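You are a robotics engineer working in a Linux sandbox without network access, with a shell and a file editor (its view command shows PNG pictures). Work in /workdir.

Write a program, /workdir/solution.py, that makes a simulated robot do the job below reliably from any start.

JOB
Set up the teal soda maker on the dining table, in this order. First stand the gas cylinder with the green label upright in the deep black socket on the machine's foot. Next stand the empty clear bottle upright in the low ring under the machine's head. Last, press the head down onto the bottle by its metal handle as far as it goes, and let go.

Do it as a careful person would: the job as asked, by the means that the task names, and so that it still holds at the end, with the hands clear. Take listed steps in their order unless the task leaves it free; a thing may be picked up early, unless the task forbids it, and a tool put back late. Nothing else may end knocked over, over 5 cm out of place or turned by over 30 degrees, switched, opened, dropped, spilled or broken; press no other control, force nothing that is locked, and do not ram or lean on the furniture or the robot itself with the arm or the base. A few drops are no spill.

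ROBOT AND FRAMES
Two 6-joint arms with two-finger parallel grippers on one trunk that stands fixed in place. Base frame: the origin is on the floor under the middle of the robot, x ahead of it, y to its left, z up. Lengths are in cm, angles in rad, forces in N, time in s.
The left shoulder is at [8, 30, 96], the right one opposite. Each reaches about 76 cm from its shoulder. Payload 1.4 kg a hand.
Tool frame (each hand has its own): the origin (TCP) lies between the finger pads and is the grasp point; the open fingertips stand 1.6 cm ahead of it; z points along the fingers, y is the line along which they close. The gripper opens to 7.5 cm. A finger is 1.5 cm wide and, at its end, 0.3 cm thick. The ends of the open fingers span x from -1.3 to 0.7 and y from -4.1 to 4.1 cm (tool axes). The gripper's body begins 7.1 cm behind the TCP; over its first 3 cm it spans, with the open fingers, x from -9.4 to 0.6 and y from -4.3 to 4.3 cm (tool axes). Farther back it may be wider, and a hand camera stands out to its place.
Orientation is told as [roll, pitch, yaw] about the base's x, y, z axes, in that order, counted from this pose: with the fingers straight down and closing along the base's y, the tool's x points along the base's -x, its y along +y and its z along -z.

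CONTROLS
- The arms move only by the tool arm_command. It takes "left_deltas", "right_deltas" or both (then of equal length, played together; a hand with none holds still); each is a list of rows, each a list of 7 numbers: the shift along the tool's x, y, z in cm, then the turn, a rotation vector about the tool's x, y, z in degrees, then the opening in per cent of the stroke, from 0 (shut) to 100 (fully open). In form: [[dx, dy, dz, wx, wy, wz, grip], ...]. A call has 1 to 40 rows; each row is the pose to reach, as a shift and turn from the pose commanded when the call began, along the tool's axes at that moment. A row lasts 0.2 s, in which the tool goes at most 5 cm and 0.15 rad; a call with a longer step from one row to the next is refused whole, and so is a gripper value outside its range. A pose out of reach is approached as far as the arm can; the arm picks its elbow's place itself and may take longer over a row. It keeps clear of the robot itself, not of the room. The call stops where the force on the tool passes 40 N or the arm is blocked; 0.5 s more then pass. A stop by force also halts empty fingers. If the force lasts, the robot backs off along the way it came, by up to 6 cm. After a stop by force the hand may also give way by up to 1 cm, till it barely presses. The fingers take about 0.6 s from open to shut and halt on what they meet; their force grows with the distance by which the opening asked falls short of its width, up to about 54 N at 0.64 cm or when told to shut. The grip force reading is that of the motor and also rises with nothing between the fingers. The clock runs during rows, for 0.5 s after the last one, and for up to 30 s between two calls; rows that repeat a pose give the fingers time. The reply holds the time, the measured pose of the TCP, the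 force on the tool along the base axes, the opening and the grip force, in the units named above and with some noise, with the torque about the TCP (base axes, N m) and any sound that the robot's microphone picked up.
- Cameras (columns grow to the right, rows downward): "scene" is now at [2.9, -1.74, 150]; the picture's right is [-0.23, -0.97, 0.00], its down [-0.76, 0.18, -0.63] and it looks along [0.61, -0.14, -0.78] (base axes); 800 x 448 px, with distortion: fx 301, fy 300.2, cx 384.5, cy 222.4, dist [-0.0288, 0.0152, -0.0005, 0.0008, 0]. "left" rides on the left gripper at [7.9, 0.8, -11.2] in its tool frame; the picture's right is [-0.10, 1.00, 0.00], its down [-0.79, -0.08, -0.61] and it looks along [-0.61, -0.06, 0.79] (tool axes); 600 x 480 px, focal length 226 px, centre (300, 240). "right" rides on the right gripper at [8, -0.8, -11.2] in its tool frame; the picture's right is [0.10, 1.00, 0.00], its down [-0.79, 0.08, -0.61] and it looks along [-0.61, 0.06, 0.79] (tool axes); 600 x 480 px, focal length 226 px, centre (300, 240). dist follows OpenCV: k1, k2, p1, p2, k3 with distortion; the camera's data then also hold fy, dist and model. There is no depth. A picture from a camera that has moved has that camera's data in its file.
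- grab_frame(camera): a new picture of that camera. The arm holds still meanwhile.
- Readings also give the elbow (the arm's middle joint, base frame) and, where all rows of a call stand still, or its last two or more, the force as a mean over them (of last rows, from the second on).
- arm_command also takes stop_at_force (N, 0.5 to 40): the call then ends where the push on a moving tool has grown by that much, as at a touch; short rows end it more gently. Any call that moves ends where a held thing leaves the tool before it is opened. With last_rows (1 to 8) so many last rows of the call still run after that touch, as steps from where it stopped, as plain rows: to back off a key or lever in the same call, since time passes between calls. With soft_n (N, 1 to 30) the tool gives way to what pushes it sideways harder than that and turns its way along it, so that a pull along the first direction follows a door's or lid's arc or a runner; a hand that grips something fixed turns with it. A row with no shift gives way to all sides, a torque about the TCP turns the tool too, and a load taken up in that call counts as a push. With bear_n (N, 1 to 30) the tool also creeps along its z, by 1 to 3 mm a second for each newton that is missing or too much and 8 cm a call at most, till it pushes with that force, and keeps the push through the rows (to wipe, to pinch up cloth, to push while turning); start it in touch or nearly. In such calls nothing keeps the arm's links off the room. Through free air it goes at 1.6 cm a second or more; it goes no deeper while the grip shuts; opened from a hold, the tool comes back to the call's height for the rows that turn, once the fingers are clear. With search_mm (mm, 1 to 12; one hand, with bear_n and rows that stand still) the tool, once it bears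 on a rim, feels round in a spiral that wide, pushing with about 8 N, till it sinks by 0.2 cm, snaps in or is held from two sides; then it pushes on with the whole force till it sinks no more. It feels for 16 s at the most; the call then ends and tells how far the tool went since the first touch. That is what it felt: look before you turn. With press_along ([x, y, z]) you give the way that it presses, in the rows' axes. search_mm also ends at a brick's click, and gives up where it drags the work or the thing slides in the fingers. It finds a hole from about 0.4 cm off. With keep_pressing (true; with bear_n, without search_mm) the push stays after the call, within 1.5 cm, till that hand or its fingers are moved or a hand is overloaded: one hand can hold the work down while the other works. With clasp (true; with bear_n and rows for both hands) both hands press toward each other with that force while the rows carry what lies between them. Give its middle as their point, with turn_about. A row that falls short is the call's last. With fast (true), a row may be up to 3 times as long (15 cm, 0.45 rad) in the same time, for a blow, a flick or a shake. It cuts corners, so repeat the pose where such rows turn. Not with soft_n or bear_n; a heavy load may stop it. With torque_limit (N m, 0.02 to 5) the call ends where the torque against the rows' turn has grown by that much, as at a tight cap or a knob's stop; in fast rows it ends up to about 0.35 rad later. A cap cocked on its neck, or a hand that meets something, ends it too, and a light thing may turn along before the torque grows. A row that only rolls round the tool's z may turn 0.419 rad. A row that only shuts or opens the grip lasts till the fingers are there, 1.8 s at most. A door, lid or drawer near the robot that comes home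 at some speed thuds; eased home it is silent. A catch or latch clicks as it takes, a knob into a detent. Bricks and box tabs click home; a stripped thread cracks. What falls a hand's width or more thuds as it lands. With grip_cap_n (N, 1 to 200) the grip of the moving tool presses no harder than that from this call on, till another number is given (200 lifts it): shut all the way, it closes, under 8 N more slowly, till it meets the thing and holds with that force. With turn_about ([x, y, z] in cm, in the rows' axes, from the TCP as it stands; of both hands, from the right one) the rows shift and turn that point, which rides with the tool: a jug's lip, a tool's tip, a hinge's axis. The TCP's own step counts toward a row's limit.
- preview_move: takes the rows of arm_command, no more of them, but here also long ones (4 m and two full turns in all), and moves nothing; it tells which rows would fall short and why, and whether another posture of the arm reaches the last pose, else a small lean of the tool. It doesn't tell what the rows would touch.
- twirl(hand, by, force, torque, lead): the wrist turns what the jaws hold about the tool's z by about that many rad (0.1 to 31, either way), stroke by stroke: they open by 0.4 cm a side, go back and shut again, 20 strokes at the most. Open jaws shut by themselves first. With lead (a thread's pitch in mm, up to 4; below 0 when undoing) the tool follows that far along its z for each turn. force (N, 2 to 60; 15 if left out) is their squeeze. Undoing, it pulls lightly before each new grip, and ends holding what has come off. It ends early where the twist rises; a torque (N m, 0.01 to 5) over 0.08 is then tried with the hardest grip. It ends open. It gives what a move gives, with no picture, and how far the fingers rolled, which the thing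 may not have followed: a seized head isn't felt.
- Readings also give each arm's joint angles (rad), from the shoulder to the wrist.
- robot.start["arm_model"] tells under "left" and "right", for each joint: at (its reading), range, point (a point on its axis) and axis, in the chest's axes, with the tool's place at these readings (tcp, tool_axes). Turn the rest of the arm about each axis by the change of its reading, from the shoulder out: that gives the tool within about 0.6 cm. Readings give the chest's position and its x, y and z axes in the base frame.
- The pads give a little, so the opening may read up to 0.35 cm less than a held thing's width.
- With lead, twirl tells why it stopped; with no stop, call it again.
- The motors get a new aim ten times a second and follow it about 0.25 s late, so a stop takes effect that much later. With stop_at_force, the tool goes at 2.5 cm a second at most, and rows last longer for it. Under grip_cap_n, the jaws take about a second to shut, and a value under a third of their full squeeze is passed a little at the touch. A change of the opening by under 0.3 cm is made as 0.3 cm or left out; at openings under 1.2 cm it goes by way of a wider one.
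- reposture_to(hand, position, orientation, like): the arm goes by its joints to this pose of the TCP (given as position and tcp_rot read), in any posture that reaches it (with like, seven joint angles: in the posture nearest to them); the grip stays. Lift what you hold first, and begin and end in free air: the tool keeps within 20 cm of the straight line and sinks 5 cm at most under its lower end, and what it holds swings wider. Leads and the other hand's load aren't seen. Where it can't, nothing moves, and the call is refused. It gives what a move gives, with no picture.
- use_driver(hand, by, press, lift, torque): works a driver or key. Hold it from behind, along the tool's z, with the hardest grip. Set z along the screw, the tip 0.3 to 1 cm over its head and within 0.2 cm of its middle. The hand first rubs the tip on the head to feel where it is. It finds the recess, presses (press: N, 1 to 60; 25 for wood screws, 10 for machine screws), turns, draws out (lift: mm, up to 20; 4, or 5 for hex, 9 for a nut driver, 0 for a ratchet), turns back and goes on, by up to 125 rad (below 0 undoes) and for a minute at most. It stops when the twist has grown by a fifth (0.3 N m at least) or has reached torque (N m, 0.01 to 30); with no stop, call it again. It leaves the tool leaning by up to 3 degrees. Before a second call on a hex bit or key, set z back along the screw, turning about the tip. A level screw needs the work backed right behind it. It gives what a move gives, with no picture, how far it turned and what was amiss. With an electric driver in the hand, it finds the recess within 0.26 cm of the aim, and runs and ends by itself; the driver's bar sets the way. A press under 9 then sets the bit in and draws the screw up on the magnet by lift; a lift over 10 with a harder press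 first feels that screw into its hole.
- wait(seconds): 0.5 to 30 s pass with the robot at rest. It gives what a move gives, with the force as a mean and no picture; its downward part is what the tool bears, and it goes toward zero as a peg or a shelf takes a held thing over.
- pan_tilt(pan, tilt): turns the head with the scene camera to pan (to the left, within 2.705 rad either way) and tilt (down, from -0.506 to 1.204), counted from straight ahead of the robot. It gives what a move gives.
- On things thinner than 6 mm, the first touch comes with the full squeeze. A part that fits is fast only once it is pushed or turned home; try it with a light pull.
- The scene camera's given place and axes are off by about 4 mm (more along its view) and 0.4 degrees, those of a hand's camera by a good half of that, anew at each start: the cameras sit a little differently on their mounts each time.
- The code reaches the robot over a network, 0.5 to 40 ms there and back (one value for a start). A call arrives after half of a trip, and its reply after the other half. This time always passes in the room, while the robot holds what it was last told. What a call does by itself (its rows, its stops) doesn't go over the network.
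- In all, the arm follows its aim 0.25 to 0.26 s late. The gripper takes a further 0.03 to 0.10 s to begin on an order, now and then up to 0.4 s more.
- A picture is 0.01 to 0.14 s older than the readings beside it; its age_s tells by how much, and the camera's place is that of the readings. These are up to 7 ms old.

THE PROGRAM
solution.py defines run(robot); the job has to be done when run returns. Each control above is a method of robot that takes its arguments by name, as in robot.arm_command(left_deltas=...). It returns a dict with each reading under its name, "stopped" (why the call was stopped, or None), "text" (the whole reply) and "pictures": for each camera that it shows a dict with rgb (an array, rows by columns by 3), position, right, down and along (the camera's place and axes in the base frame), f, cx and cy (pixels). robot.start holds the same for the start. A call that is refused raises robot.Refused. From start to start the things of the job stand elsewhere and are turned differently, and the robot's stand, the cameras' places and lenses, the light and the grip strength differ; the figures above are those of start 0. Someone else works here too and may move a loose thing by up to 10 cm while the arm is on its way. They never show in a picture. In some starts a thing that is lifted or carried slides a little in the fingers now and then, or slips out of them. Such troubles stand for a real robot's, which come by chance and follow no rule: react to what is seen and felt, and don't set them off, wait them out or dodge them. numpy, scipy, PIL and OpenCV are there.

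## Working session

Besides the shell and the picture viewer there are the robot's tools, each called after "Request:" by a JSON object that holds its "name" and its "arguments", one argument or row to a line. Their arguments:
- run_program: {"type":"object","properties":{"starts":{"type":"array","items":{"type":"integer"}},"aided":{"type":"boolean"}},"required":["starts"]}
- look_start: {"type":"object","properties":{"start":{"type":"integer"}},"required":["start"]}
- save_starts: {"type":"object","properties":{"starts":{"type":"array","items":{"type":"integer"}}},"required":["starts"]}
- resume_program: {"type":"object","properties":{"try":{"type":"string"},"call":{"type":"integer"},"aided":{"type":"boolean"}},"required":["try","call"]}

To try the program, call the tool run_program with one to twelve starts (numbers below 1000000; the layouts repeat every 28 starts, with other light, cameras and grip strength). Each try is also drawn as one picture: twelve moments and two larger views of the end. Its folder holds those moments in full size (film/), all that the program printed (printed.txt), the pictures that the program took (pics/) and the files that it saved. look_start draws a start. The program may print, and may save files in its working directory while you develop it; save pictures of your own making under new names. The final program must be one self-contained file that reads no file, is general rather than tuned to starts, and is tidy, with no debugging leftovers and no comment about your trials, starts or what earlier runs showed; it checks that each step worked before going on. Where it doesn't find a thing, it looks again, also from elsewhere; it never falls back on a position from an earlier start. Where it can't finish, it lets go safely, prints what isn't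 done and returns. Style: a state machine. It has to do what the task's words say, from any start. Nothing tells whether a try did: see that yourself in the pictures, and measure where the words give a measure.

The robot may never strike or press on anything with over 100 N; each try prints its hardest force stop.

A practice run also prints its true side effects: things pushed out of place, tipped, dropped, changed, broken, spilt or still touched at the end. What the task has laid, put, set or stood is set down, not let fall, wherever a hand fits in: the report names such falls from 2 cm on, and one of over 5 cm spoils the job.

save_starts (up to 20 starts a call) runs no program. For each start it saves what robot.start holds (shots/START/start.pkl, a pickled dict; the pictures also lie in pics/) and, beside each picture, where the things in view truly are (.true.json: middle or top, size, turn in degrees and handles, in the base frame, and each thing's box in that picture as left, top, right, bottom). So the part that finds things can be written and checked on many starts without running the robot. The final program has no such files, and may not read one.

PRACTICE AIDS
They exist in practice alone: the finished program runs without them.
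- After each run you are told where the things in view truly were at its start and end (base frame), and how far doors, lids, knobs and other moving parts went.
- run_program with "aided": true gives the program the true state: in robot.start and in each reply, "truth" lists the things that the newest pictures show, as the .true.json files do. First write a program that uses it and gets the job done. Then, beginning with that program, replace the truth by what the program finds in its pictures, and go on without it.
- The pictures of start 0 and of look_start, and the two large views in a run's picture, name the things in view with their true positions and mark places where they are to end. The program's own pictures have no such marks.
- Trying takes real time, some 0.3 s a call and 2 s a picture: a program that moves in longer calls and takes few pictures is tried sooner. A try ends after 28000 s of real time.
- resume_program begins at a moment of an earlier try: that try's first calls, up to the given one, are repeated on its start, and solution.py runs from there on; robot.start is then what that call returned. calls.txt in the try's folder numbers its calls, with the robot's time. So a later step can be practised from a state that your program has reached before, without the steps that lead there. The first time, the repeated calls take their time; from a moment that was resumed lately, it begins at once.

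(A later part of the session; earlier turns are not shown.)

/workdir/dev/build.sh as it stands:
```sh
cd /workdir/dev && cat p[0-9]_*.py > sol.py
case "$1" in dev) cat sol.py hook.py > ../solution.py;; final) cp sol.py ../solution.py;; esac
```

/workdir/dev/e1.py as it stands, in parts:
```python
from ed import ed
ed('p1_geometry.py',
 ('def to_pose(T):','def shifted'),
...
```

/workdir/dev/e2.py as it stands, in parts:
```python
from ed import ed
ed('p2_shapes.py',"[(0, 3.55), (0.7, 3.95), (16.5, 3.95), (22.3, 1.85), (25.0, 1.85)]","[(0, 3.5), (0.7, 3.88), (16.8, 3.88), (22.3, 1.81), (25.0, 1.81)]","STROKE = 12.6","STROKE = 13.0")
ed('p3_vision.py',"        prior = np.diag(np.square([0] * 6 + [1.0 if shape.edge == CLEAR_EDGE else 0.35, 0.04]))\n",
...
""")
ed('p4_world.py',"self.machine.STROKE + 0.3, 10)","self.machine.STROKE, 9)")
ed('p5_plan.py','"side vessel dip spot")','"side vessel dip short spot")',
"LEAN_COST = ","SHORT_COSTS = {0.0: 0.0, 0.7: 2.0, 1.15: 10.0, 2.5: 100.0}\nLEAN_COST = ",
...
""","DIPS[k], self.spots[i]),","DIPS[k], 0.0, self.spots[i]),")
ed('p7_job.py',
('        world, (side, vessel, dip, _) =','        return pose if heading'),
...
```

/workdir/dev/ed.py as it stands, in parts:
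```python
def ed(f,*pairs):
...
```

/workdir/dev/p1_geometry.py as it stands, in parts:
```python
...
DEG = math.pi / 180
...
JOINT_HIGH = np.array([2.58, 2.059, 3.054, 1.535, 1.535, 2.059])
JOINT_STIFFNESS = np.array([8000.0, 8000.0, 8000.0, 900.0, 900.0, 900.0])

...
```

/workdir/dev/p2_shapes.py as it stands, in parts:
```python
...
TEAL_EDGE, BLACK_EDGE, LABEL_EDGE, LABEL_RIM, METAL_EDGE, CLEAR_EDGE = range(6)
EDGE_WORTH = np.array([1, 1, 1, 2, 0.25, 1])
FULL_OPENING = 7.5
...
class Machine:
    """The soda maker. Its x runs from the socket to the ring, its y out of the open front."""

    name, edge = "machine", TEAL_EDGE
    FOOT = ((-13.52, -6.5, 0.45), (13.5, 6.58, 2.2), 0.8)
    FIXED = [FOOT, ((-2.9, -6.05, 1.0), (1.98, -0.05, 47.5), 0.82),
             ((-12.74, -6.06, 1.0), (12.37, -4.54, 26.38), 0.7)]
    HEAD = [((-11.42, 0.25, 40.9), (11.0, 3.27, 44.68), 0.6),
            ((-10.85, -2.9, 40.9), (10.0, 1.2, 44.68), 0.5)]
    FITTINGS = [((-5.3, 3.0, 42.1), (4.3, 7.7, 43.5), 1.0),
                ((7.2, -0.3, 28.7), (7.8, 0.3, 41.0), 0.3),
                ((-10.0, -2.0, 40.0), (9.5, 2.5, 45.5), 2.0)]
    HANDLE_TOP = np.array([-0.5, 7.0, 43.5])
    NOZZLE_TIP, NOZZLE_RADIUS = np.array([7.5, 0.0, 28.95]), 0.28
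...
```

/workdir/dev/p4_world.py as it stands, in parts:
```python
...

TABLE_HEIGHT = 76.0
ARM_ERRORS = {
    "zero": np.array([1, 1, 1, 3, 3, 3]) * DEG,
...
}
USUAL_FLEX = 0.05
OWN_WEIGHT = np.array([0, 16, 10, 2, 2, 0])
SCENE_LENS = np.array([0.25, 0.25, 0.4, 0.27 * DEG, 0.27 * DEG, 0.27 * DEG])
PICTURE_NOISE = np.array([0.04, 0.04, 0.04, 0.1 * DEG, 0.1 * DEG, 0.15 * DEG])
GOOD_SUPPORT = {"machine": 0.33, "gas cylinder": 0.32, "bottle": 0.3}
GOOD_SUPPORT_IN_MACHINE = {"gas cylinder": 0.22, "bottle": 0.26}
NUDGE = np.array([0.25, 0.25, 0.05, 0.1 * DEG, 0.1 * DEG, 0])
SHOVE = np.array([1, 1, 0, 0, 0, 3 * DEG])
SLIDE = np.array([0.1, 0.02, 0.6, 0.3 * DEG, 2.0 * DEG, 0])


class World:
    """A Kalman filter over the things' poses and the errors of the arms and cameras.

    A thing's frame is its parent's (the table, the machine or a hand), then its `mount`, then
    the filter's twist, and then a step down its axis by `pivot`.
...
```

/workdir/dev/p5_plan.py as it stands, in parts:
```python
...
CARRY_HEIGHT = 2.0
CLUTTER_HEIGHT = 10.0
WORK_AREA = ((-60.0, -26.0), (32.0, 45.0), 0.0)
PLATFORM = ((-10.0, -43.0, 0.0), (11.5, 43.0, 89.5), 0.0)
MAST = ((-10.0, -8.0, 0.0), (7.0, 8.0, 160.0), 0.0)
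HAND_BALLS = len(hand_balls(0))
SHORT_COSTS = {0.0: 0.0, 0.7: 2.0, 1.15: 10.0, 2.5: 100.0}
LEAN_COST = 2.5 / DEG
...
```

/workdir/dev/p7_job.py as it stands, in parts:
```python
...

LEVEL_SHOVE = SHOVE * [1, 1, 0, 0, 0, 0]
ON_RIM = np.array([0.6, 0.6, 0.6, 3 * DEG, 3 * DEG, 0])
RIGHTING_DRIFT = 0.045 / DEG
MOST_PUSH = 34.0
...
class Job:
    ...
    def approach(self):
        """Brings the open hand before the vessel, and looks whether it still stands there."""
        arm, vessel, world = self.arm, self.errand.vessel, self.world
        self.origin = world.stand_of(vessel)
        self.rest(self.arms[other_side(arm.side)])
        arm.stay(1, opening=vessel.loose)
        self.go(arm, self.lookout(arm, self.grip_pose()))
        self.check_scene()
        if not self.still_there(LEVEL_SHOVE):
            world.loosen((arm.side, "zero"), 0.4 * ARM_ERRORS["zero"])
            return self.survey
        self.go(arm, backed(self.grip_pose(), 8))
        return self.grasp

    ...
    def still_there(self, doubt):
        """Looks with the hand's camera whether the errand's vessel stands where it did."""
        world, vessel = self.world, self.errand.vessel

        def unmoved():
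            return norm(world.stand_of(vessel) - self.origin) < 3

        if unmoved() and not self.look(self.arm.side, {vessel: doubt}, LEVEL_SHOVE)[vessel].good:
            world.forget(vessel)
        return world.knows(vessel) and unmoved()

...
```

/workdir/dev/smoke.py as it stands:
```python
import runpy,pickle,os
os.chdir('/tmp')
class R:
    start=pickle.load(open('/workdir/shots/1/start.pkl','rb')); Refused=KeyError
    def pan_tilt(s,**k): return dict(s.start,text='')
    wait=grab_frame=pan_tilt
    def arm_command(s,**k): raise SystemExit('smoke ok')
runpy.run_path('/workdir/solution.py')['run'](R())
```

Request:
{"name": "run_program", "arguments": {
  "starts": [110,111,112,113,114,115,116,117,118,119,120,121],
  "aided": true
}}

```text
start 110: the program ran to its end; ended at 424 s after 322 calls; force stops 0; side effects: none; picture: runs/021_start110/film.png
truly, at the start (base frame, cm): gas cylinder middle [76.9, -18.0, 88.5], turned -90.0 degrees; gas cylinder bay top [49.8, -4.0, 78.2], turned 180.0 degrees; soda bottle middle [35.4, -5.9, 88.5], turned 129.0 degrees; soda bottle seat top [65.5, -4.0, 78.2], turned 180.0 degrees; soda maker head middle [57.7, -3.2, 118.7], slid to 0.09 (shut 0.0, open 13.1); soda maker middle [58.0, -4.0, 99.7], turned 180.0 degrees
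truly, at the end (base frame, cm): gas cylinder middle [49.9, -3.9, 90.7], turned -134.0 degrees; gas cylinder bay top [49.8, -4.0, 78.2], turned -180.0 degrees; soda bottle middle [65.6, -3.8, 90.7], turned 110.0 degrees; soda bottle seat top [65.5, -4.0, 78.2], turned -180.0 degrees; soda maker head middle [57.7, -3.2, 105.7], slid to 13.1 (shut 0.0, open 13.1); soda maker middle [58.0, -4.0, 99.7], turned -180.0 degrees; fizz key middle [65.5, -3.6, 107.9], slid to -0.0 (shut 0.0, open 0.3)
truly, parts that move: soda maker head slides from 0 (shut) to 131 (open) mm: 0.9 at the start, 0.9 to 131 on the way, 131 at the end; fizz key slides from 0 (shut) to 3 (open) mm: -0 at the start, -0 to -0 on the way, -0 at the end
carry: the gas cylinder left the right hand
Done.
calls 322 cpu 51 grasps 4 slide 13.0

start 111: the program ran to its end; ended at 369 s after 288 calls; force stops 0; side effects: none; picture: runs/021_start111/film.png
truly, at the start (base frame, cm): gas cylinder middle [76.9, -13.0, 88.5], turned -90.0 degrees; gas cylinder bay top [49.8, 1.0, 78.2], turned 180.0 degrees; soda bottle middle [36.5, -0.3, 88.5], turned 120.0 degrees; soda bottle seat top [65.5, 1.0, 78.2], turned 180.0 degrees; soda maker head middle [57.7, 1.8, 118.7], slid to 0.09 (shut 0.0, open 13.1); soda maker middle [58.0, 1.0, 99.7], turned 180.0 degrees
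truly, at the end (base frame, cm): gas cylinder middle [50.0, 0.7, 90.7], turned -133.0 degrees; gas cylinder bay top [49.8, 1.0, 78.2], turned -180.0 degrees; soda bottle middle [65.5, 1.1, 90.7], turned 89.0 degrees; soda bottle seat top [65.5, 1.0, 78.2], turned -180.0 degrees; soda maker head middle [57.7, 1.8, 105.7], slid to 13.1 (shut 0.0, open 13.1); soda maker middle [58.0, 1.0, 99.7], turned -180.0 degrees; fizz key middle [65.5, 1.4, 107.9], slid to -0.0 (shut 0.0, open 0.3)
truly, parts that move: soda maker head slides from 0 (shut) to 131 (open) mm: 0.9 at the start, 0.9 to 131 on the way, 131 at the end; fizz key slides from 0 (shut) to 3 (open) mm: -0 at the start, -0 to -0 on the way, -0 at the end
Done.
calls 288 cpu 44 grasps 3 slide 13.0

start 112: the program ran to its end; ended at 428 s after 325 calls; force stops 0; side effects: none; picture: runs/021_start112/film.png
truly, at the start (base frame, cm): gas cylinder middle [71.9, -13.0, 88.5], turned -90.0 degrees; gas cylinder bay top [44.8, 1.0, 78.2], turned 180.0 degrees; soda bottle middle [30.4, -4.6, 88.5], turned 96.0 degrees; soda bottle seat top [60.5, 1.0, 78.2], turned 180.0 degrees; soda maker head middle [52.7, 1.8, 118.7], slid to 0.09 (shut 0.0, open 13.1); soda maker middle [53.0, 1.0, 99.7], turned 180.0 degrees; dining chair middle [62.0, -15.0, 42.4], turned 180.0 degrees
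truly, at the end (base frame, cm): gas cylinder middle [44.9, 1.1, 90.7], turned -37.0 degrees; gas cylinder bay top [44.8, 1.0, 78.2], turned 180.0 degrees; soda bottle middle [60.2, 1.3, 90.7], turned 72.0 degrees; soda bottle seat top [60.5, 1.0, 78.2], turned 180.0 degrees; soda maker head middle [52.7, 1.8, 105.7], slid to 13.1 (shut 0.0, open 13.1); soda maker middle [53.0, 1.0, 99.7], turned 180.0 degrees; fizz key middle [60.5, 1.4, 107.9], slid to -0.0 (shut 0.0, open 0.3)
truly, parts that move: soda maker head slides from 0 (shut) to 131 (open) mm: 0.9 at the start, 0.9 to 131 on the way, 131 at the end; fizz key slides from 0 (shut) to 3 (open) mm: -0 at the start, -0 to -0 on the way, -0 at the end
Done.
calls 325 cpu 65 grasps 4 slide 13.0

start 113: the program ran to its end; ended at 385 s after 301 calls; force stops 0; side effects: none; picture: runs/021_start113/film.png
truly, at the start (base frame, cm): gas cylinder middle [71.9, -18.0, 88.5], turned -90.0 degrees; gas cylinder bay top [44.8, -4.0, 78.2], turned 180.0 degrees; soda bottle middle [31.8, -18.8, 88.5], turned 117.0 degrees; soda bottle seat top [60.5, -4.0, 78.2], turned 180.0 degrees; soda maker head middle [52.7, -3.2, 118.7], slid to 0.09 (shut 0.0, open 13.1); soda maker middle [53.0, -4.0, 99.7], turned 180.0 degrees; ballpoint pen middle [74.2, -7.2, 76.5], turned -42.0 degrees; dining chair middle [62.0, -20.0, 42.4], turned 180.0 degrees
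truly, at the end (base frame, cm): gas cylinder middle [44.8, -3.9, 90.7], turned -135.0 degrees; gas cylinder bay top [44.8, -4.0, 78.2], turned 180.0 degrees; soda bottle middle [60.4, -3.8, 90.7], turned 101.0 degrees; soda bottle seat top [60.5, -4.0, 78.2], turned 180.0 degrees; soda maker head middle [52.7, -3.2, 105.7], slid to 13.1 (shut 0.0, open 13.1); soda maker middle [53.0, -4.0, 99.7], turned 180.0 degrees; fizz key middle [60.5, -3.6, 107.9], slid to -0.0 (shut 0.0, open 0.3)
truly, parts that move: soda maker head slides from 0 (shut) to 131 (open) mm: 0.9 at the start, 0.9 to 131 on the way, 131 at the end; fizz key slides from 0 (shut) to 3 (open) mm: -0 at the start, -0 to -0 on the way, -0 at the end
Done.
calls 301 cpu 45 grasps 3 slide 13.0

start 114: the program ran to its end; ended at 404 s after 315 calls; force stops 0; side effects: none; picture: runs/021_start114/film.png
truly, at the start (base frame, cm): gas cylinder middle [76.9, -8.0, 88.5], turned -90.0 degrees; gas cylinder bay top [49.8, 6.0, 78.2], turned 180.0 degrees; soda bottle middle [35.4, -15.9, 88.5], turned 89.0 degrees; soda maker head middle [57.7, 6.8, 118.7], slid to 0.09 (shut 0.0, open 13.1); soda maker middle [58.0, 6.0, 99.7], turned 180.0 degrees
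truly, at the end (base frame, cm): gas cylinder middle [49.7, 6.0, 90.7], turned -57.0 degrees; gas cylinder bay top [49.8, 6.0, 78.2], turned 180.0 degrees; soda bottle middle [65.2, 6.3, 90.7], turned 74.0 degrees; soda bottle seat top [65.5, 6.0, 78.2], turned 180.0 degrees; soda maker head middle [57.7, 6.8, 105.7], slid to 13.1 (shut 0.0, open 13.1); soda maker middle [58.0, 6.0, 99.7], turned 180.0 degrees; fizz key middle [65.5, 6.4, 107.9], slid to -0.0 (shut 0.0, open 0.3)
truly, parts that move: soda maker head slides from 0 (shut) to 131 (open) mm: 0.9 at the start, 0.9 to 131 on the way, 131 at the end; fizz key slides from 0 (shut) to 3 (open) mm: -0 at the start, -0 to -0 on the way, -0 at the end
Done.
calls 315 cpu 50 grasps 4 slide 13.0

start 115: the program ran to its end; ended at 426 s after 331 calls; force stops 0; side effects: none; picture: runs/021_start115/film.png
truly, at the start (base frame, cm): gas cylinder middle [76.9, -13.0, 88.5], turned -90.0 degrees; gas cylinder bay top [49.8, 1.0, 78.2], turned 180.0 degrees; soda bottle middle [29.3, -9.3, 88.5], turned -123.0 degrees; soda bottle seat top [65.5, 1.0, 78.2], turned 180.0 degrees; soda maker head middle [57.7, 1.8, 118.7], slid to 0.09 (shut 0.0, open 13.1); soda maker middle [58.0, 1.0, 99.7], turned 180.0 degrees
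truly, at the end (base frame, cm): gas cylinder middle [49.9, 0.8, 90.7], turned -131.0 degrees; gas cylinder bay top [49.8, 1.0, 78.2], turned -180.0 degrees; soda bottle middle [65.5, 1.4, 90.7], turned -154.0 degrees; soda bottle seat top [65.5, 1.0, 78.2], turned -180.0 degrees; soda maker head middle [57.7, 1.8, 105.7], slid to 13.1 (shut 0.0, open 13.1); soda maker middle [58.0, 1.0, 99.7], turned -180.0 degrees; fizz key middle [65.5, 1.4, 107.9], slid to -0.0 (shut 0.0, open 0.3)
truly, parts that move: soda maker head slides from 0 (shut) to 131 (open) mm: 0.9 at the start, 0.9 to 131 on the way, 131 at the end; fizz key slides from 0 (shut) to 3 (open) mm: -0 at the start, -0 to -0 on the way, -0 at the end
carry: the bottle left the left hand
Done.
calls 331 cpu 50 grasps 4 slide 13.0

start 116: the program ran to its end; ended at 445 s after 342 calls; force stops 0; side effects: none; picture: runs/021_start116/film.png
truly, at the start (base frame, cm): gas cylinder middle [71.9, -13.0, 88.5], turned -90.0 degrees; gas cylinder bay top [44.8, 1.0, 78.2], turned 180.0 degrees; soda bottle middle [30.7, -7.7, 88.5], turned -19.0 degrees; soda bottle seat top [60.5, 1.0, 78.2], turned 180.0 degrees; soda maker head middle [52.7, 1.8, 118.7], slid to 0.09 (shut 0.0, open 13.1); soda maker middle [53.0, 1.0, 99.7], turned 180.0 degrees; dining chair middle [62.0, -15.0, 42.4], turned 180.0 degrees
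truly, at the end (base frame, cm): gas cylinder middle [44.7, 1.0, 90.7], turned -125.0 degrees; gas cylinder bay top [44.8, 1.0, 78.2], turned 180.0 degrees; soda bottle middle [60.4, 0.7, 90.7], turned -43.0 degrees; soda bottle seat top [60.5, 1.0, 78.2], turned 180.0 degrees; soda maker head middle [52.7, 1.8, 105.7], slid to 13.1 (shut 0.0, open 13.1); soda maker middle [53.0, 1.0, 99.7], turned 180.0 degrees; fizz key middle [60.5, 1.4, 107.9], slid to -0.0 (shut 0.0, open 0.3)
truly, parts that move: soda maker head slides from 0 (shut) to 131 (open) mm: 0.9 at the start, 0.9 to 131 on the way, 131 at the end; fizz key slides from 0 (shut) to 3 (open) mm: -0 at the start, -0 to -0 on the way, -0 at the end
Done.
calls 342 cpu 67 grasps 4 slide 13.0

start 117: the program ran to its end; ended at 378 s after 297 calls; force stops 0; side effects: none; picture: runs/021_start117/film.png
truly, at the start (base frame, cm): gas cylinder middle [76.9, -13.0, 88.5], turned -90.0 degrees; gas cylinder bay top [49.8, 1.0, 78.2], turned 180.0 degrees; soda bottle middle [30.0, -9.3, 88.5], turned 2.0 degrees; soda maker head middle [57.7, 1.8, 118.7], slid to 0.09 (shut 0.0, open 13.1); soda maker middle [58.0, 1.0, 99.7], turned 180.0 degrees
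truly, at the end (base frame, cm): gas cylinder middle [49.8, 1.2, 90.7], turned -128.0 degrees; gas cylinder bay top [49.8, 1.0, 78.2], turned -180.0 degrees; soda bottle middle [65.3, 1.2, 90.7], turned -12.0 degrees; soda bottle seat top [65.5, 1.0, 78.2], turned -180.0 degrees; soda maker head middle [57.7, 1.8, 105.7], slid to 13.1 (shut 0.0, open 13.1); soda maker middle [58.0, 1.0, 99.7], turned -180.0 degrees; fizz key middle [65.5, 1.4, 107.9], slid to -0.0 (shut 0.0, open 0.3)
truly, parts that move: soda maker head slides from 0 (shut) to 131 (open) mm: 0.9 at the start, 0.9 to 131 on the way, 131 at the end; fizz key slides from 0 (shut) to 3 (open) mm: -0 at the start, -0 to -0 on the way, -0 at the end
Done.
calls 297 cpu 43 grasps 3 slide 13.0

start 118: the program ran to its end; ended at 374 s after 293 calls; force stops 0; side effects: none; picture: runs/021_start118/film.png
truly, at the start (base frame, cm): gas cylinder middle [76.9, -18.0, 88.5], turned -90.0 degrees; gas cylinder bay top [49.8, -4.0, 78.2], turned 180.0 degrees; soda bottle middle [34.5, -12.0, 88.5], turned 101.0 degrees; soda bottle seat top [65.5, -4.0, 78.2], turned 180.0 degrees; soda maker head middle [57.7, -3.2, 118.7], slid to 0.09 (shut 0.0, open 13.1); soda maker middle [58.0, -4.0, 99.7], turned 180.0 degrees
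truly, at the end (base frame, cm): gas cylinder middle [50.0, -4.0, 90.7], turned -134.0 degrees; gas cylinder bay top [49.8, -4.0, 78.2], turned 180.0 degrees; soda bottle middle [65.1, -3.5, 90.7], turned 86.0 degrees; soda bottle seat top [65.5, -4.0, 78.2], turned 180.0 degrees; soda maker head middle [57.7, -3.2, 105.7], slid to 13.1 (shut 0.0, open 13.1); soda maker middle [58.0, -4.0, 99.7], turned 180.0 degrees; fizz key middle [65.5, -3.6, 107.9], slid to -0.0 (shut 0.0, open 0.3)
truly, parts that move: soda maker head slides from 0 (shut) to 131 (open) mm: 0.9 at the start, 0.9 to 131 on the way, 131 at the end; fizz key slides from 0 (shut) to 3 (open) mm: -0 at the start, -0 to -0 on the way, -0 at the end
Done.
calls 293 cpu 42 grasps 3 slide 13.0

start 119: the program ran to its end; ended at 433 s after 335 calls; force stops 0; side effects: none; picture: runs/021_start119/film.png
truly, at the start (base frame, cm): gas cylinder middle [76.9, -8.0, 88.5], turned -90.0 degrees; gas cylinder bay top [49.8, 6.0, 78.2], turned 180.0 degrees; soda bottle middle [31.4, -12.7, 88.5], turned -162.0 degrees; soda maker head middle [57.7, 6.8, 118.7], slid to 0.09 (shut 0.0, open 13.1); soda maker middle [58.0, 6.0, 99.7], turned 180.0 degrees
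truly, at the end (base frame, cm): gas cylinder middle [49.8, 6.0, 90.7], turned -123.0 degrees; gas cylinder bay top [49.8, 6.0, 78.2], turned -180.0 degrees; soda bottle middle [65.6, 5.8, 90.7], turned -178.0 degrees; soda bottle seat top [65.5, 6.0, 78.2], turned -180.0 degrees; soda maker head middle [57.7, 6.8, 105.7], slid to 13.1 (shut 0.0, open 13.1); soda maker middle [58.0, 6.0, 99.7], turned -180.0 degrees; fizz key middle [65.5, 6.4, 107.9], slid to -0.0 (shut 0.0, open 0.3)
truly, parts that move: soda maker head slides from 0 (shut) to 131 (open) mm: 0.9 at the start, 0.9 to 131 on the way, 131 at the end; fizz key slides from 0 (shut) to 3 (open) mm: -0 at the start, -0 to -0 on the way, -0 at the end
Done.
calls 335 cpu 54 grasps 4 slide 13.0

start 120: the program ran to its end; ended at 399 s after 312 calls; force stops 0; side effects: none; picture: runs/021_start120/film.png
truly, at the start (base frame, cm): gas cylinder middle [76.9, -13.0, 88.5], turned -90.0 degrees; gas cylinder bay top [49.8, 1.0, 78.2], turned 180.0 degrees; soda bottle middle [33.9, -0.8, 88.5], turned -139.0 degrees; soda maker head middle [57.7, 1.8, 118.7], slid to 0.09 (shut 0.0, open 13.1); soda maker middle [58.0, 1.0, 99.7], turned 180.0 degrees
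truly, at the end (base frame, cm): gas cylinder middle [49.8, 1.0, 90.7], turned -60.0 degrees; gas cylinder bay top [49.8, 1.0, 78.2], turned 180.0 degrees; soda bottle middle [65.5, 0.9, 90.7], turned -167.0 degrees; soda bottle seat top [65.5, 1.0, 78.2], turned 180.0 degrees; soda maker head middle [57.7, 1.8, 105.7], slid to 13.1 (shut 0.0, open 13.1); soda maker middle [58.0, 1.0, 99.7], turned 180.0 degrees; fizz key middle [65.5, 1.4, 107.9], slid to -0.0 (shut 0.0, open 0.3)
truly, parts that move: soda maker head slides from 0 (shut) to 131 (open) mm: 0.9 at the start, 0.9 to 131 on the way, 131 at the end; fizz key slides from 0 (shut) to 3 (open) mm: -0 at the start, -0 to -0 on the way, -0 at the end
Done.
calls 312 cpu 52 grasps 4 slide 13.0

start 121: the program ran to its end; ended at 429 s after 337 calls; force stops 0; side effects: none; picture: runs/021_start121/film.png
truly, at the start (base frame, cm): gas cylinder middle [71.9, -13.0, 88.5], turned -90.0 degrees; gas cylinder bay top [44.8, 1.0, 78.2], turned 180.0 degrees; soda bottle middle [27.3, -10.5, 88.5], turned -165.0 degrees; soda bottle seat top [60.5, 1.0, 78.2], turned 180.0 degrees; soda maker head middle [52.7, 1.8, 118.7], slid to 0.09 (shut 0.0, open 13.1); soda maker middle [53.0, 1.0, 99.7], turned 180.0 degrees; dining chair middle [62.0, -15.0, 42.4], turned 180.0 degrees
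truly, at the end (base frame, cm): gas cylinder middle [44.7, 0.9, 90.7], turned -118.0 degrees; gas cylinder bay top [44.8, 1.0, 78.2], turned -180.0 degrees; soda bottle middle [60.2, 1.2, 90.7], turned -178.0 degrees; soda bottle seat top [60.5, 1.0, 78.2], turned -180.0 degrees; soda maker head middle [52.7, 1.8, 105.7], slid to 13.1 (shut 0.0, open 13.1); soda maker middle [53.0, 1.0, 99.7], turned -180.0 degrees; fizz key middle [60.5, 1.4, 107.9], slid to -0.0 (shut 0.0, open 0.3)
truly, parts that move: soda maker head slides from 0 (shut) to 131 (open) mm: 0.9 at the start, 0.9 to 131 on the way, 131 at the end; fizz key slides from 0 (shut) to 3 (open) mm: -0 at the start, -0 to -0 on the way, -0 at the end
Done.
calls 337 cpu 58 grasps 4 slide 13.0
```

```bash
cd /workdir/dev; cp p[0-9]_*.py old/; python - <<'E'
from ed import ed
ed('p1_geometry.py',
 "JOINT_STIFFNESS = np.array([8000.0, 8000.0, 8000.0, 900.0, 900.0, 900.0])", "JOINT_STIFFNESS = np.array([8000.0, 8000.0, 8000.0, 900.0, 900.0, 900.0])  # N cm per rad")
ed('p2_shapes.py',
 "EDGE_WORTH = np.array([1, 1, 1, 2, 0.25, 1])", "EDGE_WORTH = np.array([1, 1, 1, 2, 0.25, 1])  # how well each kind of edge identifies a thing",
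 '''    """The soda maker. Its x runs from the socket to the ring, its y out of the open front."""
''','''    """The soda maker. Its x runs from the socket to the ring, its y out of the open front.

    Its parts are boxes, each given as low corner, high corner and radius of the rounding.
    """
''')
ed('p4_world.py',
 "TABLE_HEIGHT = 76.0\nARM_ERRORS = {", "TABLE_HEIGHT = 76.0  # nominal; the filter refines it\nUSUAL_FLEX = 0.05\nOWN_WEIGHT = np.array([0, 16, 10, 2, 2, 0])\n\n# Standard deviations: per joint for the first four, otherwise of a shift and a turn.\nARM_ERRORS = {",
 "}\nUSUAL_FLEX = 0.05\nOWN_WEIGHT = np.array([0, 16, 10, 2, 2, 0])\n", "}\n",
 '''GOOD_SUPPORT = {"machine": 0.33, "gas cylinder": 0.32, "bottle": 0.3}
GOOD_SUPPORT_IN_MACHINE = {"gas cylinder": 0.22, "bottle": 0.26}
''', '',
 "SLIDE = np.array([0.1, 0.02, 0.6, 0.3 * DEG, 2.0 * DEG, 0])\n",
 '''SLIDE = np.array([0.1, 0.02, 0.6, 0.3 * DEG, 2.0 * DEG, 0])
ON_RIM = np.array([0.6, 0.6, 0.6, 3 * DEG, 3 * DEG, 0])

# How well an outline has to match a picture for the thing to count as seen.
GOOD_SUPPORT = {"machine": 0.33, "gas cylinder": 0.32, "bottle": 0.3}
GOOD_SUPPORT_IN_MACHINE = {"gas cylinder": 0.22, "bottle": 0.26}
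''',
 "SHOVE = np.array([1, 1, 0, 0, 0, 3 * DEG])\n", "SHOVE = np.array([1, 1, 0, 0, 0, 3 * DEG])\nSHIFT = np.array([1.0, 1.0, 0, 0, 0, 0])\n")
ed('p5_plan.py',
 "CLUTTER_HEIGHT = 10.0\nWORK_AREA = ((-60.0, -26.0), (32.0, 45.0), 0.0)\n",
 "CLUTTER_HEIGHT = 10.0  # kept free over the table outside the work area\nWORK_AREA = ((-60.0, -26.0), (32.0, 45.0), 0.0)  # in the machine's frame\n",
 "SHORT_COSTS = {0.0: 0.0, 0.7: 2.0, 1.15: 10.0, 2.5: 100.0}", "SHORT_COSTS = {0.0: 0.0, 0.7: 2.0, 1.15: 10.0, 2.5: 100.0}  # of a grip short of a vessel's axis")
ed('p7_job.py',
 "LEVEL_SHOVE = SHOVE * [1, 1, 0, 0, 0, 0]\nON_RIM = np.array([0.6, 0.6, 0.6, 3 * DEG, 3 * DEG, 0])\n", "",
 "RIGHTING_DRIFT = 0.045 / DEG", "RIGHTING_DRIFT = 0.045 / DEG  # how far a base slides inward as its vessel is righted",
 "self.still_there(LEVEL_SHOVE)", "self.still_there(SHIFT)",
 "{vessel: doubt}, LEVEL_SHOVE)", "{vessel: doubt}, SHIFT)")
E
grep -n "RIGHTING_DRIFT" -B6 -A3 p7_job.py | sed -n 10,30p; sh build.sh final; python smoke.py; awk 'length>100{print FILENAME": "FNR}' ../solution.py; grep -n "#" ../solution.py; grep -n "open(\|truth\|pickle\|print(" ../solution.py; wc ../solution.py; grep -n -B3 "^# ---" ../solution.py | cut -c1-60; tail -5 ../solution.py
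```

```text
404-        height, lean = ((vessel.holder.entry, vessel.holder.leans[-1])
405-                        if self.errand.spot is None else (CARRY_HEIGHT, 0.0))
406-        leans = np.array([lean, lean, self.lean])
407-        heights = np.array([height, vessel.radius * lean + 0.3, vessel.radius * self.lean])
408:        inward = RIGHTING_DRIFT * (leans - lean)[:, None] * room.to_machine[1, :3]
409-        bases = self.target + aside + inward + heights[:, None] * UP
410-        poses = np.array([self.holding_pose(base, self.heading) for base in bases])
411-        return room.leaned(poses, bases, leans)
25:# ------------------------------------------------------------------ geometry
127:# ---------------------------------------------------------------- kinematics
135:JOINT_STIFFNESS = np.array([8000.0, 8000.0, 8000.0, 900.0, 900.0, 900.0])  # N cm per rad
201:# -------------------------------------------------------------------- shapes
204:EDGE_WORTH = np.array([1, 1, 1, 2, 0.25, 1])  # how well each kind of edge identifies a thing
450:# -------------------------------------------------------------------- vision
673:# ------------------------------------------------------- what is known of the scene
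675:TABLE_HEIGHT = 76.0  # nominal; the filter refines it
679:# Standard deviations: per joint for the first four, otherwise of a shift and a turn.
697:# How well an outline has to match a picture for the thing to count as seen.
989:# ------------------------------------------------------------------ planning
992:CLUTTER_HEIGHT = 10.0  # kept free over the table outside the work area
993:WORK_AREA = ((-60.0, -26.0), (32.0, 45.0), 0.0)  # in the machine's frame
997:SHORT_COSTS = {0.0: 0.0, 0.7: 2.0, 1.15: 10.0, 2.5: 100.0}  # of a grip short of a vessel's axis
1317:# -------------------------------------------------------------------- motion
1463:# --------------------------------------------------------------------- the job
1465:RIGHTING_DRIFT = 0.045 / DEG  # how far a base slides inward as its vessel is righted
1509:    # ---- states
1748:    # ---- looking
1810:    # ---- poses and ways
1500:                print(f"{state.__name__}: {trouble}")
1507:        print(f"Not done: {'; '.join(undone)}." if undone else "Done.")
 1920 10722 91562 ../solution.py
22-    """A step did not work as planned."""
23-
24-
25:# -------------------------------------------------------
--
124-    return np.where((a > 0) & (b > 0), np.sqrt(a * a + b
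125-
126-
127:# ------------------------------------------------------
--
198-    return frame(reply[side + "_position"], axes)
199-
200-
201:# ------------------------------------------------------
--
447-VESSELS = (CYLINDER, BOTTLE)
448-
449-
450:# ------------------------------------------------------
--
670-    return [frame(places[i]) for i in best_apart(scores,
671-
672-
673:# ------------------------------------------------------
--
986-                   for other in self.parent if other is 
987-
988-
989:# ------------------------------------------------------
--
1314-    return spots[odd.reshape(len(spots), -1).mean(1) < 
1315-
1316-
1317:# -----------------------------------------------------
--
1460-            self.step(backed(grip, distance))
1461-
1462-
1463:# -----------------------------------------------------
            self.go(arm, rest_pose(arm.side))


def run(robot):
    Job(robot).run()smoke ok
```

```bash
cd /workdir/dev; sed -i 's/how far a base slides inward as/how far a base is moved inward as/' p7_job.py; sh build.sh final; python smoke.py; cp p[0-9]_*.py old/; md5sum ../solution.py; python -c "print([(s,s%28) for s in (1018,2027,3036,4045,5054,6063,7072,8081,9090,10099,11108,12117)])"
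```

```text
f95154eb63a9f232d1fbf173cb75b148  ../solution.py
[(1018, 10), (2027, 11), (3036, 12), (4045, 13), (5054, 14), (6063, 15), (7072, 16), (8081, 17), (9090, 18), (10099, 19), (11108, 20), (12117, 21)]smoke ok
```

Request:
{"name": "run_program", "arguments": {
  "starts": [1018,2027,3036,4045,5054,6063,7072,8081,9090,10099,11108,12117]
}}

```text
start 1018: the program ran to its end; ended at 360 s after 281 calls; force stops 0; side effects: none; picture: runs/022_start1018/film.png
truly, at the start (base frame, cm): gas cylinder middle [76.9, -13.0, 88.5], turned -90.0 degrees; gas cylinder bay top [49.8, 1.0, 78.2], turned 180.0 degrees; soda bottle middle [32.6, -7.5, 88.5], turned -63.0 degrees; soda bottle seat top [65.5, 1.0, 78.2], turned 180.0 degrees; soda maker head middle [57.7, 1.8, 118.7], slid to 0.09 (shut 0.0, open 13.1); soda maker middle [58.0, 1.0, 99.7], turned 180.0 degrees
truly, at the end (base frame, cm): gas cylinder middle [50.0, 1.2, 90.7], turned -133.0 degrees; gas cylinder bay top [49.8, 1.0, 78.2], turned 180.0 degrees; soda bottle middle [64.8, 1.2, 90.7], turned -84.0 degrees; soda bottle seat top [65.5, 1.0, 78.2], turned 180.0 degrees; soda maker head middle [57.7, 1.8, 105.7], slid to 13.1 (shut 0.0, open 13.1); soda maker middle [58.0, 1.0, 99.7], turned 180.0 degrees; fizz key middle [65.5, 1.4, 107.9], slid to -0.0 (shut 0.0, open 0.3)
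truly, parts that move: soda maker head slides from 0 (shut) to 131 (open) mm: 0.9 at the start, 0.9 to 131 on the way, 131 at the end; fizz key slides from 0 (shut) to 3 (open) mm: -0 at the start, -0 to -0 on the way, -0 at the end
Done.

start 2027: the program ran to its end; ended at 376 s after 295 calls; force stops 0; side effects: none; picture: runs/022_start2027/film.png
truly, at the start (base frame, cm): gas cylinder middle [71.9, -18.0, 88.5], turned -90.0 degrees; gas cylinder bay top [44.8, -4.0, 78.2], turned 180.0 degrees; soda bottle middle [28.3, -9.8, 88.5], turned -101.0 degrees; soda bottle seat top [60.5, -4.0, 78.2], turned 180.0 degrees; soda maker head middle [52.7, -3.2, 118.7], slid to 0.09 (shut 0.0, open 13.1); soda maker middle [53.0, -4.0, 99.7], turned 180.0 degrees; ballpoint pen middle [74.2, -7.2, 76.5], turned -42.0 degrees; dining chair middle [62.0, -20.0, 42.4], turned 180.0 degrees
truly, at the end (base frame, cm): gas cylinder middle [44.9, -4.1, 90.7], turned -135.0 degrees; gas cylinder bay top [44.8, -4.0, 78.2], turned 180.0 degrees; soda bottle middle [60.3, -4.0, 90.7], turned -117.0 degrees; soda bottle seat top [60.5, -4.0, 78.2], turned 180.0 degrees; soda maker head middle [52.7, -3.2, 105.7], slid to 13.1 (shut 0.0, open 13.1); fizz key middle [60.5, -3.6, 107.9], slid to -0.0 (shut 0.0, open 0.3); soda maker middle [53.0, -4.0, 99.7], turned 180.0 degrees
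truly, parts that move: soda maker head slides from 0 (shut) to 131 (open) mm: 0.9 at the start, 0.9 to 131 on the way, 131 at the end; fizz key slides from 0 (shut) to 3 (open) mm: -0 at the start, -0 to -0 on the way, -0 at the end
Done.

start 3036: the program ran to its end; ended at 414 s after 327 calls; force stops 0; side effects: none; picture: runs/022_start3036/film.png
truly, at the start (base frame, cm): gas cylinder middle [76.9, -8.0, 88.5], turned -90.0 degrees; gas cylinder bay top [49.8, 6.0, 78.2], turned 180.0 degrees; soda bottle middle [30.7, -6.1, 88.5], turned 139.0 degrees; soda maker head middle [57.7, 6.8, 118.7], slid to 0.09 (shut 0.0, open 13.1); soda maker middle [58.0, 6.0, 99.7], turned 180.0 degrees
truly, at the end (base frame, cm): gas cylinder middle [49.8, 6.1, 90.7], turned -55.0 degrees; gas cylinder bay top [49.8, 6.0, 78.2], turned -180.0 degrees; soda bottle middle [65.7, 6.7, 90.7], turned 133.0 degrees; soda bottle seat top [65.5, 6.0, 78.2], turned -180.0 degrees; soda maker head middle [57.7, 6.8, 105.7], slid to 13.1 (shut 0.0, open 13.1); soda maker middle [58.0, 6.0, 99.7], turned -180.0 degrees; fizz key middle [65.5, 6.4, 107.9], slid to -0.0 (shut 0.0, open 0.3)
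truly, parts that move: soda maker head slides from 0 (shut) to 131 (open) mm: 0.9 at the start, 0.9 to 131 on the way, 131 at the end; fizz key slides from 0 (shut) to 3 (open) mm: -0 at the start, -0 to -0 on the way, -0 at the end
Done.

start 4045: the program ran to its end; ended at 477 s after 335 calls; force stops 0; side effects: none; picture: runs/022_start4045/film.png
truly, at the start (base frame, cm): gas cylinder middle [81.9, -18.0, 88.5], turned -90.0 degrees; gas cylinder bay top [54.8, -4.0, 78.2], turned 180.0 degrees; soda bottle middle [37.8, -11.9, 88.5], turned -105.0 degrees; soda bottle seat top [70.5, -4.0, 78.2], turned 180.0 degrees; soda maker head middle [62.7, -3.2, 118.7], slid to 0.09 (shut 0.0, open 13.1); soda maker middle [63.0, -4.0, 99.7], turned 180.0 degrees
truly, at the end (base frame, cm): gas cylinder middle [54.8, -3.9, 90.7], turned -139.0 degrees; gas cylinder bay top [54.8, -4.0, 78.2], turned 180.0 degrees; soda bottle middle [70.6, -3.9, 90.7], turned -107.0 degrees; soda bottle seat top [70.5, -4.0, 78.2], turned 180.0 degrees; soda maker head middle [62.7, -3.2, 105.7], slid to 13.1 (shut 0.0, open 13.1); soda maker middle [63.0, -4.0, 99.7], turned 180.0 degrees; fizz key middle [70.5, -3.6, 107.9], slid to -0.0 (shut 0.0, open 0.3)
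truly, parts that move: soda maker head slides from 0 (shut) to 131 (open) mm: 0.9 at the start, 0.9 to 131 on the way, 131 at the end; fizz key slides from 0 (shut) to 3 (open) mm: -0 at the start, -0 to -0 on the way, -0 at the end
Done.

start 5054: the program ran to its end; ended at 430 s after 337 calls; force stops 0; side effects: none; picture: runs/022_start5054/film.png
truly, at the start (base frame, cm): gas cylinder middle [76.9, -13.0, 88.5], turned -90.0 degrees; gas cylinder bay top [49.8, 1.0, 78.2], turned 180.0 degrees; soda bottle middle [36.0, -10.4, 88.5], turned -154.0 degrees; soda maker head middle [57.7, 1.8, 118.7], slid to 0.09 (shut 0.0, open 13.1); soda maker middle [58.0, 1.0, 99.7], turned 180.0 degrees
truly, at the end (base frame, cm): gas cylinder middle [49.9, 0.9, 90.7], turned -72.0 degrees; gas cylinder bay top [49.8, 1.0, 78.2], turned -180.0 degrees; soda bottle middle [65.1, 1.3, 90.7], turned -177.0 degrees; soda bottle seat top [65.5, 1.0, 78.2], turned -180.0 degrees; soda maker head middle [57.7, 1.8, 105.7], slid to 13.1 (shut 0.0, open 13.1); soda maker middle [58.0, 1.0, 99.7], turned -180.0 degrees; fizz key middle [65.5, 1.4, 107.9], slid to -0.0 (shut 0.0, open 0.3)
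truly, parts that move: soda maker head slides from 0 (shut) to 131 (open) mm: 0.9 at the start, 0.9 to 131 on the way, 131 at the end; fizz key slides from 0 (shut) to 3 (open) mm: -0 at the start, -0 to -0 on the way, -0 at the end
Done.

start 6063: the program ran to its end; ended at 360 s after 276 calls; force stops 0; side effects: none; picture: runs/022_start6063/film.png
truly, at the start (base frame, cm): gas cylinder middle [66.4, -14.1, 88.5], turned -135.0 degrees; gas cylinder bay top [57.1, 15.0, 78.2], turned 135.0 degrees; soda bottle middle [41.1, 26.4, 88.5], turned -159.0 degrees; soda bottle seat top [68.2, 3.9, 78.2], turned 135.0 degrees; soda maker head middle [63.3, 10.0, 118.7], slid to 0.09 (shut 0.0, open 13.1); soda maker middle [62.9, 9.2, 99.7], turned 135.0 degrees; ballpoint pen middle [75.7, -8.1, 76.5], turned -87.0 degrees; dining chair middle [58.0, -8.5, 42.4], turned 135.0 degrees
truly, at the end (base frame, cm): gas cylinder middle [57.1, 14.9, 90.7], turned 177.0 degrees; gas cylinder bay top [57.1, 15.0, 78.2], turned 135.0 degrees; soda bottle middle [67.7, 4.3, 90.7], turned 161.0 degrees; soda bottle seat top [68.2, 3.9, 78.2], turned 135.0 degrees; soda maker head middle [63.3, 10.0, 105.7], slid to 13.1 (shut 0.0, open 13.1); soda maker middle [62.9, 9.2, 99.7], turned 135.0 degrees; fizz key middle [68.5, 4.2, 107.9], slid to -0.0 (shut 0.0, open 0.3)
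truly, parts that move: soda maker head slides from 0 (shut) to 131 (open) mm: 0.9 at the start, 0.9 to 131 on the way, 131 at the end; fizz key slides from 0 (shut) to 3 (open) mm: -0 at the start, -0 to -0 on the way, -0 at the end
Done.

start 7072: the program ran to its end; ended at 428 s after 339 calls; force stops 0; side effects: none; picture: runs/022_start7072/film.png
truly, at the start (base frame, cm): gas cylinder middle [71.9, -18.0, 88.5], turned -90.0 degrees; gas cylinder bay top [44.8, -4.0, 78.2], turned 180.0 degrees; soda bottle middle [24.8, -20.0, 88.5], turned -13.0 degrees; soda bottle seat top [60.5, -4.0, 78.2], turned 180.0 degrees; soda maker head middle [52.7, -3.2, 118.7], slid to 0.09 (shut 0.0, open 13.1); soda maker middle [53.0, -4.0, 99.7], turned 180.0 degrees; ballpoint pen middle [74.2, -7.2, 76.5], turned -42.0 degrees; dining chair middle [62.0, -20.0, 42.4], turned 180.0 degrees
truly, at the end (base frame, cm): gas cylinder middle [44.9, -4.1, 90.7], turned -133.0 degrees; gas cylinder bay top [44.8, -4.0, 78.2], turned -180.0 degrees; soda bottle middle [60.6, -3.6, 90.7], turned 0.0 degrees; soda bottle seat top [60.5, -4.0, 78.2], turned -180.0 degrees; soda maker head middle [52.7, -3.2, 105.7], slid to 13.1 (shut 0.0, open 13.1); soda maker middle [53.0, -4.0, 99.7], turned -180.0 degrees; fizz key middle [60.5, -3.6, 107.9], slid to -0.0 (shut 0.0, open 0.3)
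truly, parts that move: soda maker head slides from 0 (shut) to 131 (open) mm: 0.9 at the start, 0.9 to 131 on the way, 131 at the end; fizz key slides from 0 (shut) to 3 (open) mm: -0 at the start, -0 to -0 on the way, -0 at the end
Done.

start 8081: the program ran to its end; ended at 423 s after 326 calls; force stops 0; side effects: none; picture: runs/022_start8081/film.png
truly, at the start (base frame, cm): gas cylinder middle [76.9, -13.0, 88.5], turned -90.0 degrees; gas cylinder bay top [49.8, 1.0, 78.2], turned 180.0 degrees; soda bottle middle [30.0, -8.9, 88.5], turned -116.0 degrees; soda maker head middle [57.7, 1.8, 118.7], slid to 0.09 (shut 0.0, open 13.1); soda maker middle [58.0, 1.0, 99.7], turned 180.0 degrees
truly, at the end (base frame, cm): gas cylinder middle [50.0, 0.9, 90.7], turned -128.0 degrees; gas cylinder bay top [49.8, 1.0, 78.2], turned -180.0 degrees; soda bottle middle [65.3, 1.7, 90.7], turned -129.0 degrees; soda bottle seat top [65.5, 1.0, 78.2], turned -180.0 degrees; soda maker head middle [57.7, 1.8, 105.7], slid to 13.1 (shut 0.0, open 13.1); soda maker middle [58.0, 1.0, 99.7], turned -180.0 degrees; fizz key middle [65.5, 1.4, 107.9], slid to -0.0 (shut 0.0, open 0.3)
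truly, parts that move: soda maker head slides from 0 (shut) to 131 (open) mm: 0.9 at the start, 0.9 to 131 on the way, 131 at the end; fizz key slides from 0 (shut) to 3 (open) mm: -0 at the start, -0 to -0 on the way, -0 at the end
set_down: the bottle left the left hand
Done.

start 9090: the program ran to its end; ended at 432 s after 336 calls; force stops 0; side effects: none; picture: runs/022_start9090/film.png
truly, at the start (base frame, cm): gas cylinder middle [76.9, -8.0, 88.5], turned -90.0 degrees; gas cylinder bay top [49.8, 6.0, 78.2], turned 180.0 degrees; soda bottle middle [30.5, -13.1, 88.5], turned -150.0 degrees; soda maker head middle [57.7, 6.8, 118.7], slid to 0.09 (shut 0.0, open 13.1); soda maker middle [58.0, 6.0, 99.7], turned 180.0 degrees
truly, at the end (base frame, cm): gas cylinder middle [50.0, 5.8, 90.7], turned -123.0 degrees; gas cylinder bay top [49.8, 6.0, 78.2], turned -180.0 degrees; soda bottle middle [65.5, 5.7, 90.7], turned -159.0 degrees; soda bottle seat top [65.5, 6.0, 78.2], turned -180.0 degrees; soda maker head middle [57.7, 6.8, 105.7], slid to 13.1 (shut 0.0, open 13.1); soda maker middle [58.0, 6.0, 99.7], turned -180.0 degrees; fizz key middle [65.5, 6.4, 107.9], slid to -0.0 (shut 0.0, open 0.3)
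truly, parts that move: soda maker head slides from 0 (shut) to 131 (open) mm: 0.9 at the start, 0.9 to 131 on the way, 131 at the end; fizz key slides from 0 (shut) to 3 (open) mm: -0 at the start, -0 to -0 on the way, -0 at the end
carry: the gas cylinder left the right hand
Done.

start 10099: the program ran to its end; ended at 350 s after 276 calls; force stops 0; side effects: none; picture: runs/022_start10099/film.png
truly, at the start (base frame, cm): gas cylinder middle [76.9, -18.0, 88.5], turned -90.0 degrees; gas cylinder bay top [49.8, -4.0, 78.2], turned 180.0 degrees; soda bottle middle [34.4, -14.5, 88.5], turned 89.0 degrees; soda bottle seat top [65.5, -4.0, 78.2], turned 180.0 degrees; soda maker head middle [57.7, -3.2, 118.7], slid to 0.09 (shut 0.0, open 13.1); soda maker middle [58.0, -4.0, 99.7], turned 180.0 degrees
truly, at the end (base frame, cm): gas cylinder middle [50.0, -4.3, 90.7], turned -139.0 degrees; gas cylinder bay top [49.8, -4.0, 78.2], turned -180.0 degrees; soda bottle middle [65.9, -4.4, 90.7], turned 80.0 degrees; soda bottle seat top [65.5, -4.0, 78.2], turned -180.0 degrees; soda maker head middle [57.7, -3.2, 105.7], slid to 13.1 (shut 0.0, open 13.1); soda maker middle [58.0, -4.0, 99.7], turned -180.0 degrees; fizz key middle [65.5, -3.6, 107.9], slid to -0.0 (shut 0.0, open 0.3)
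truly, parts that move: soda maker head slides from 0 (shut) to 131 (open) mm: 0.9 at the start, 0.9 to 131 on the way, 131 at the end; fizz key slides from 0 (shut) to 3 (open) mm: -0 at the start, -0 to -0 on the way, -0 at the end
Done.

start 11108: the program ran to its end; ended at 427 s after 338 calls; force stops 0; side effects: none; picture: runs/022_start11108/film.png
truly, at the start (base frame, cm): gas cylinder middle [76.9, -8.0, 88.5], turned -90.0 degrees; gas cylinder bay top [49.8, 6.0, 78.2], turned 180.0 degrees; soda bottle middle [30.0, -10.3, 88.5], turned -67.0 degrees; soda maker head middle [57.7, 6.8, 118.7], slid to 0.09 (shut 0.0, open 13.1); soda maker middle [58.0, 6.0, 99.7], turned 180.0 degrees
truly, at the end (base frame, cm): gas cylinder middle [49.7, 5.8, 90.7], turned -96.0 degrees; gas cylinder bay top [49.8, 6.0, 78.2], turned -180.0 degrees; soda bottle middle [65.2, 5.8, 90.7], turned -81.0 degrees; soda bottle seat top [65.5, 6.0, 78.2], turned -180.0 degrees; soda maker head middle [57.7, 6.8, 105.7], slid to 13.1 (shut 0.0, open 13.1); soda maker middle [58.0, 6.0, 99.7], turned -180.0 degrees; fizz key middle [65.5, 6.4, 107.9], slid to -0.0 (shut 0.0, open 0.3)
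truly, parts that move: soda maker head slides from 0 (shut) to 131 (open) mm: 0.9 at the start, 0.9 to 131 on the way, 131 at the end; fizz key slides from 0 (shut) to 3 (open) mm: -0 at the start, -0 to -0 on the way, -0 at the end
Done.

start 12117: the program ran to its end; ended at 364 s after 290 calls; force stops 0; side effects: none; picture: runs/022_start12117/film.png
truly, at the start (base frame, cm): gas cylinder middle [76.9, -13.0, 88.5], turned -90.0 degrees; gas cylinder bay top [49.8, 1.0, 78.2], turned 180.0 degrees; soda bottle middle [36.6, -5.0, 88.5], turned 76.0 degrees; soda maker head middle [57.7, 1.8, 118.7], slid to 0.09 (shut 0.0, open 13.1); soda maker middle [58.0, 1.0, 99.7], turned 180.0 degrees
truly, at the end (base frame, cm): gas cylinder middle [50.0, 0.8, 90.7], turned -133.0 degrees; gas cylinder bay top [49.8, 1.0, 78.2], turned -180.0 degrees; soda bottle middle [65.5, 0.7, 90.7], turned 51.0 degrees; soda bottle seat top [65.5, 1.0, 78.2], turned -180.0 degrees; soda maker head middle [57.7, 1.8, 105.7], slid to 13.1 (shut 0.0, open 13.1); soda maker middle [58.0, 1.0, 99.7], turned -180.0 degrees; fizz key middle [65.5, 1.4, 107.9], slid to -0.0 (shut 0.0, open 0.3)
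truly, parts that move: soda maker head slides from 0 (shut) to 131 (open) mm: 0.9 at the start, 0.9 to 131 on the way, 131 at the end; fizz key slides from 0 (shut) to 3 (open) mm: -0 at the start, -0 to -0 on the way, -0 at the end
Done.
```

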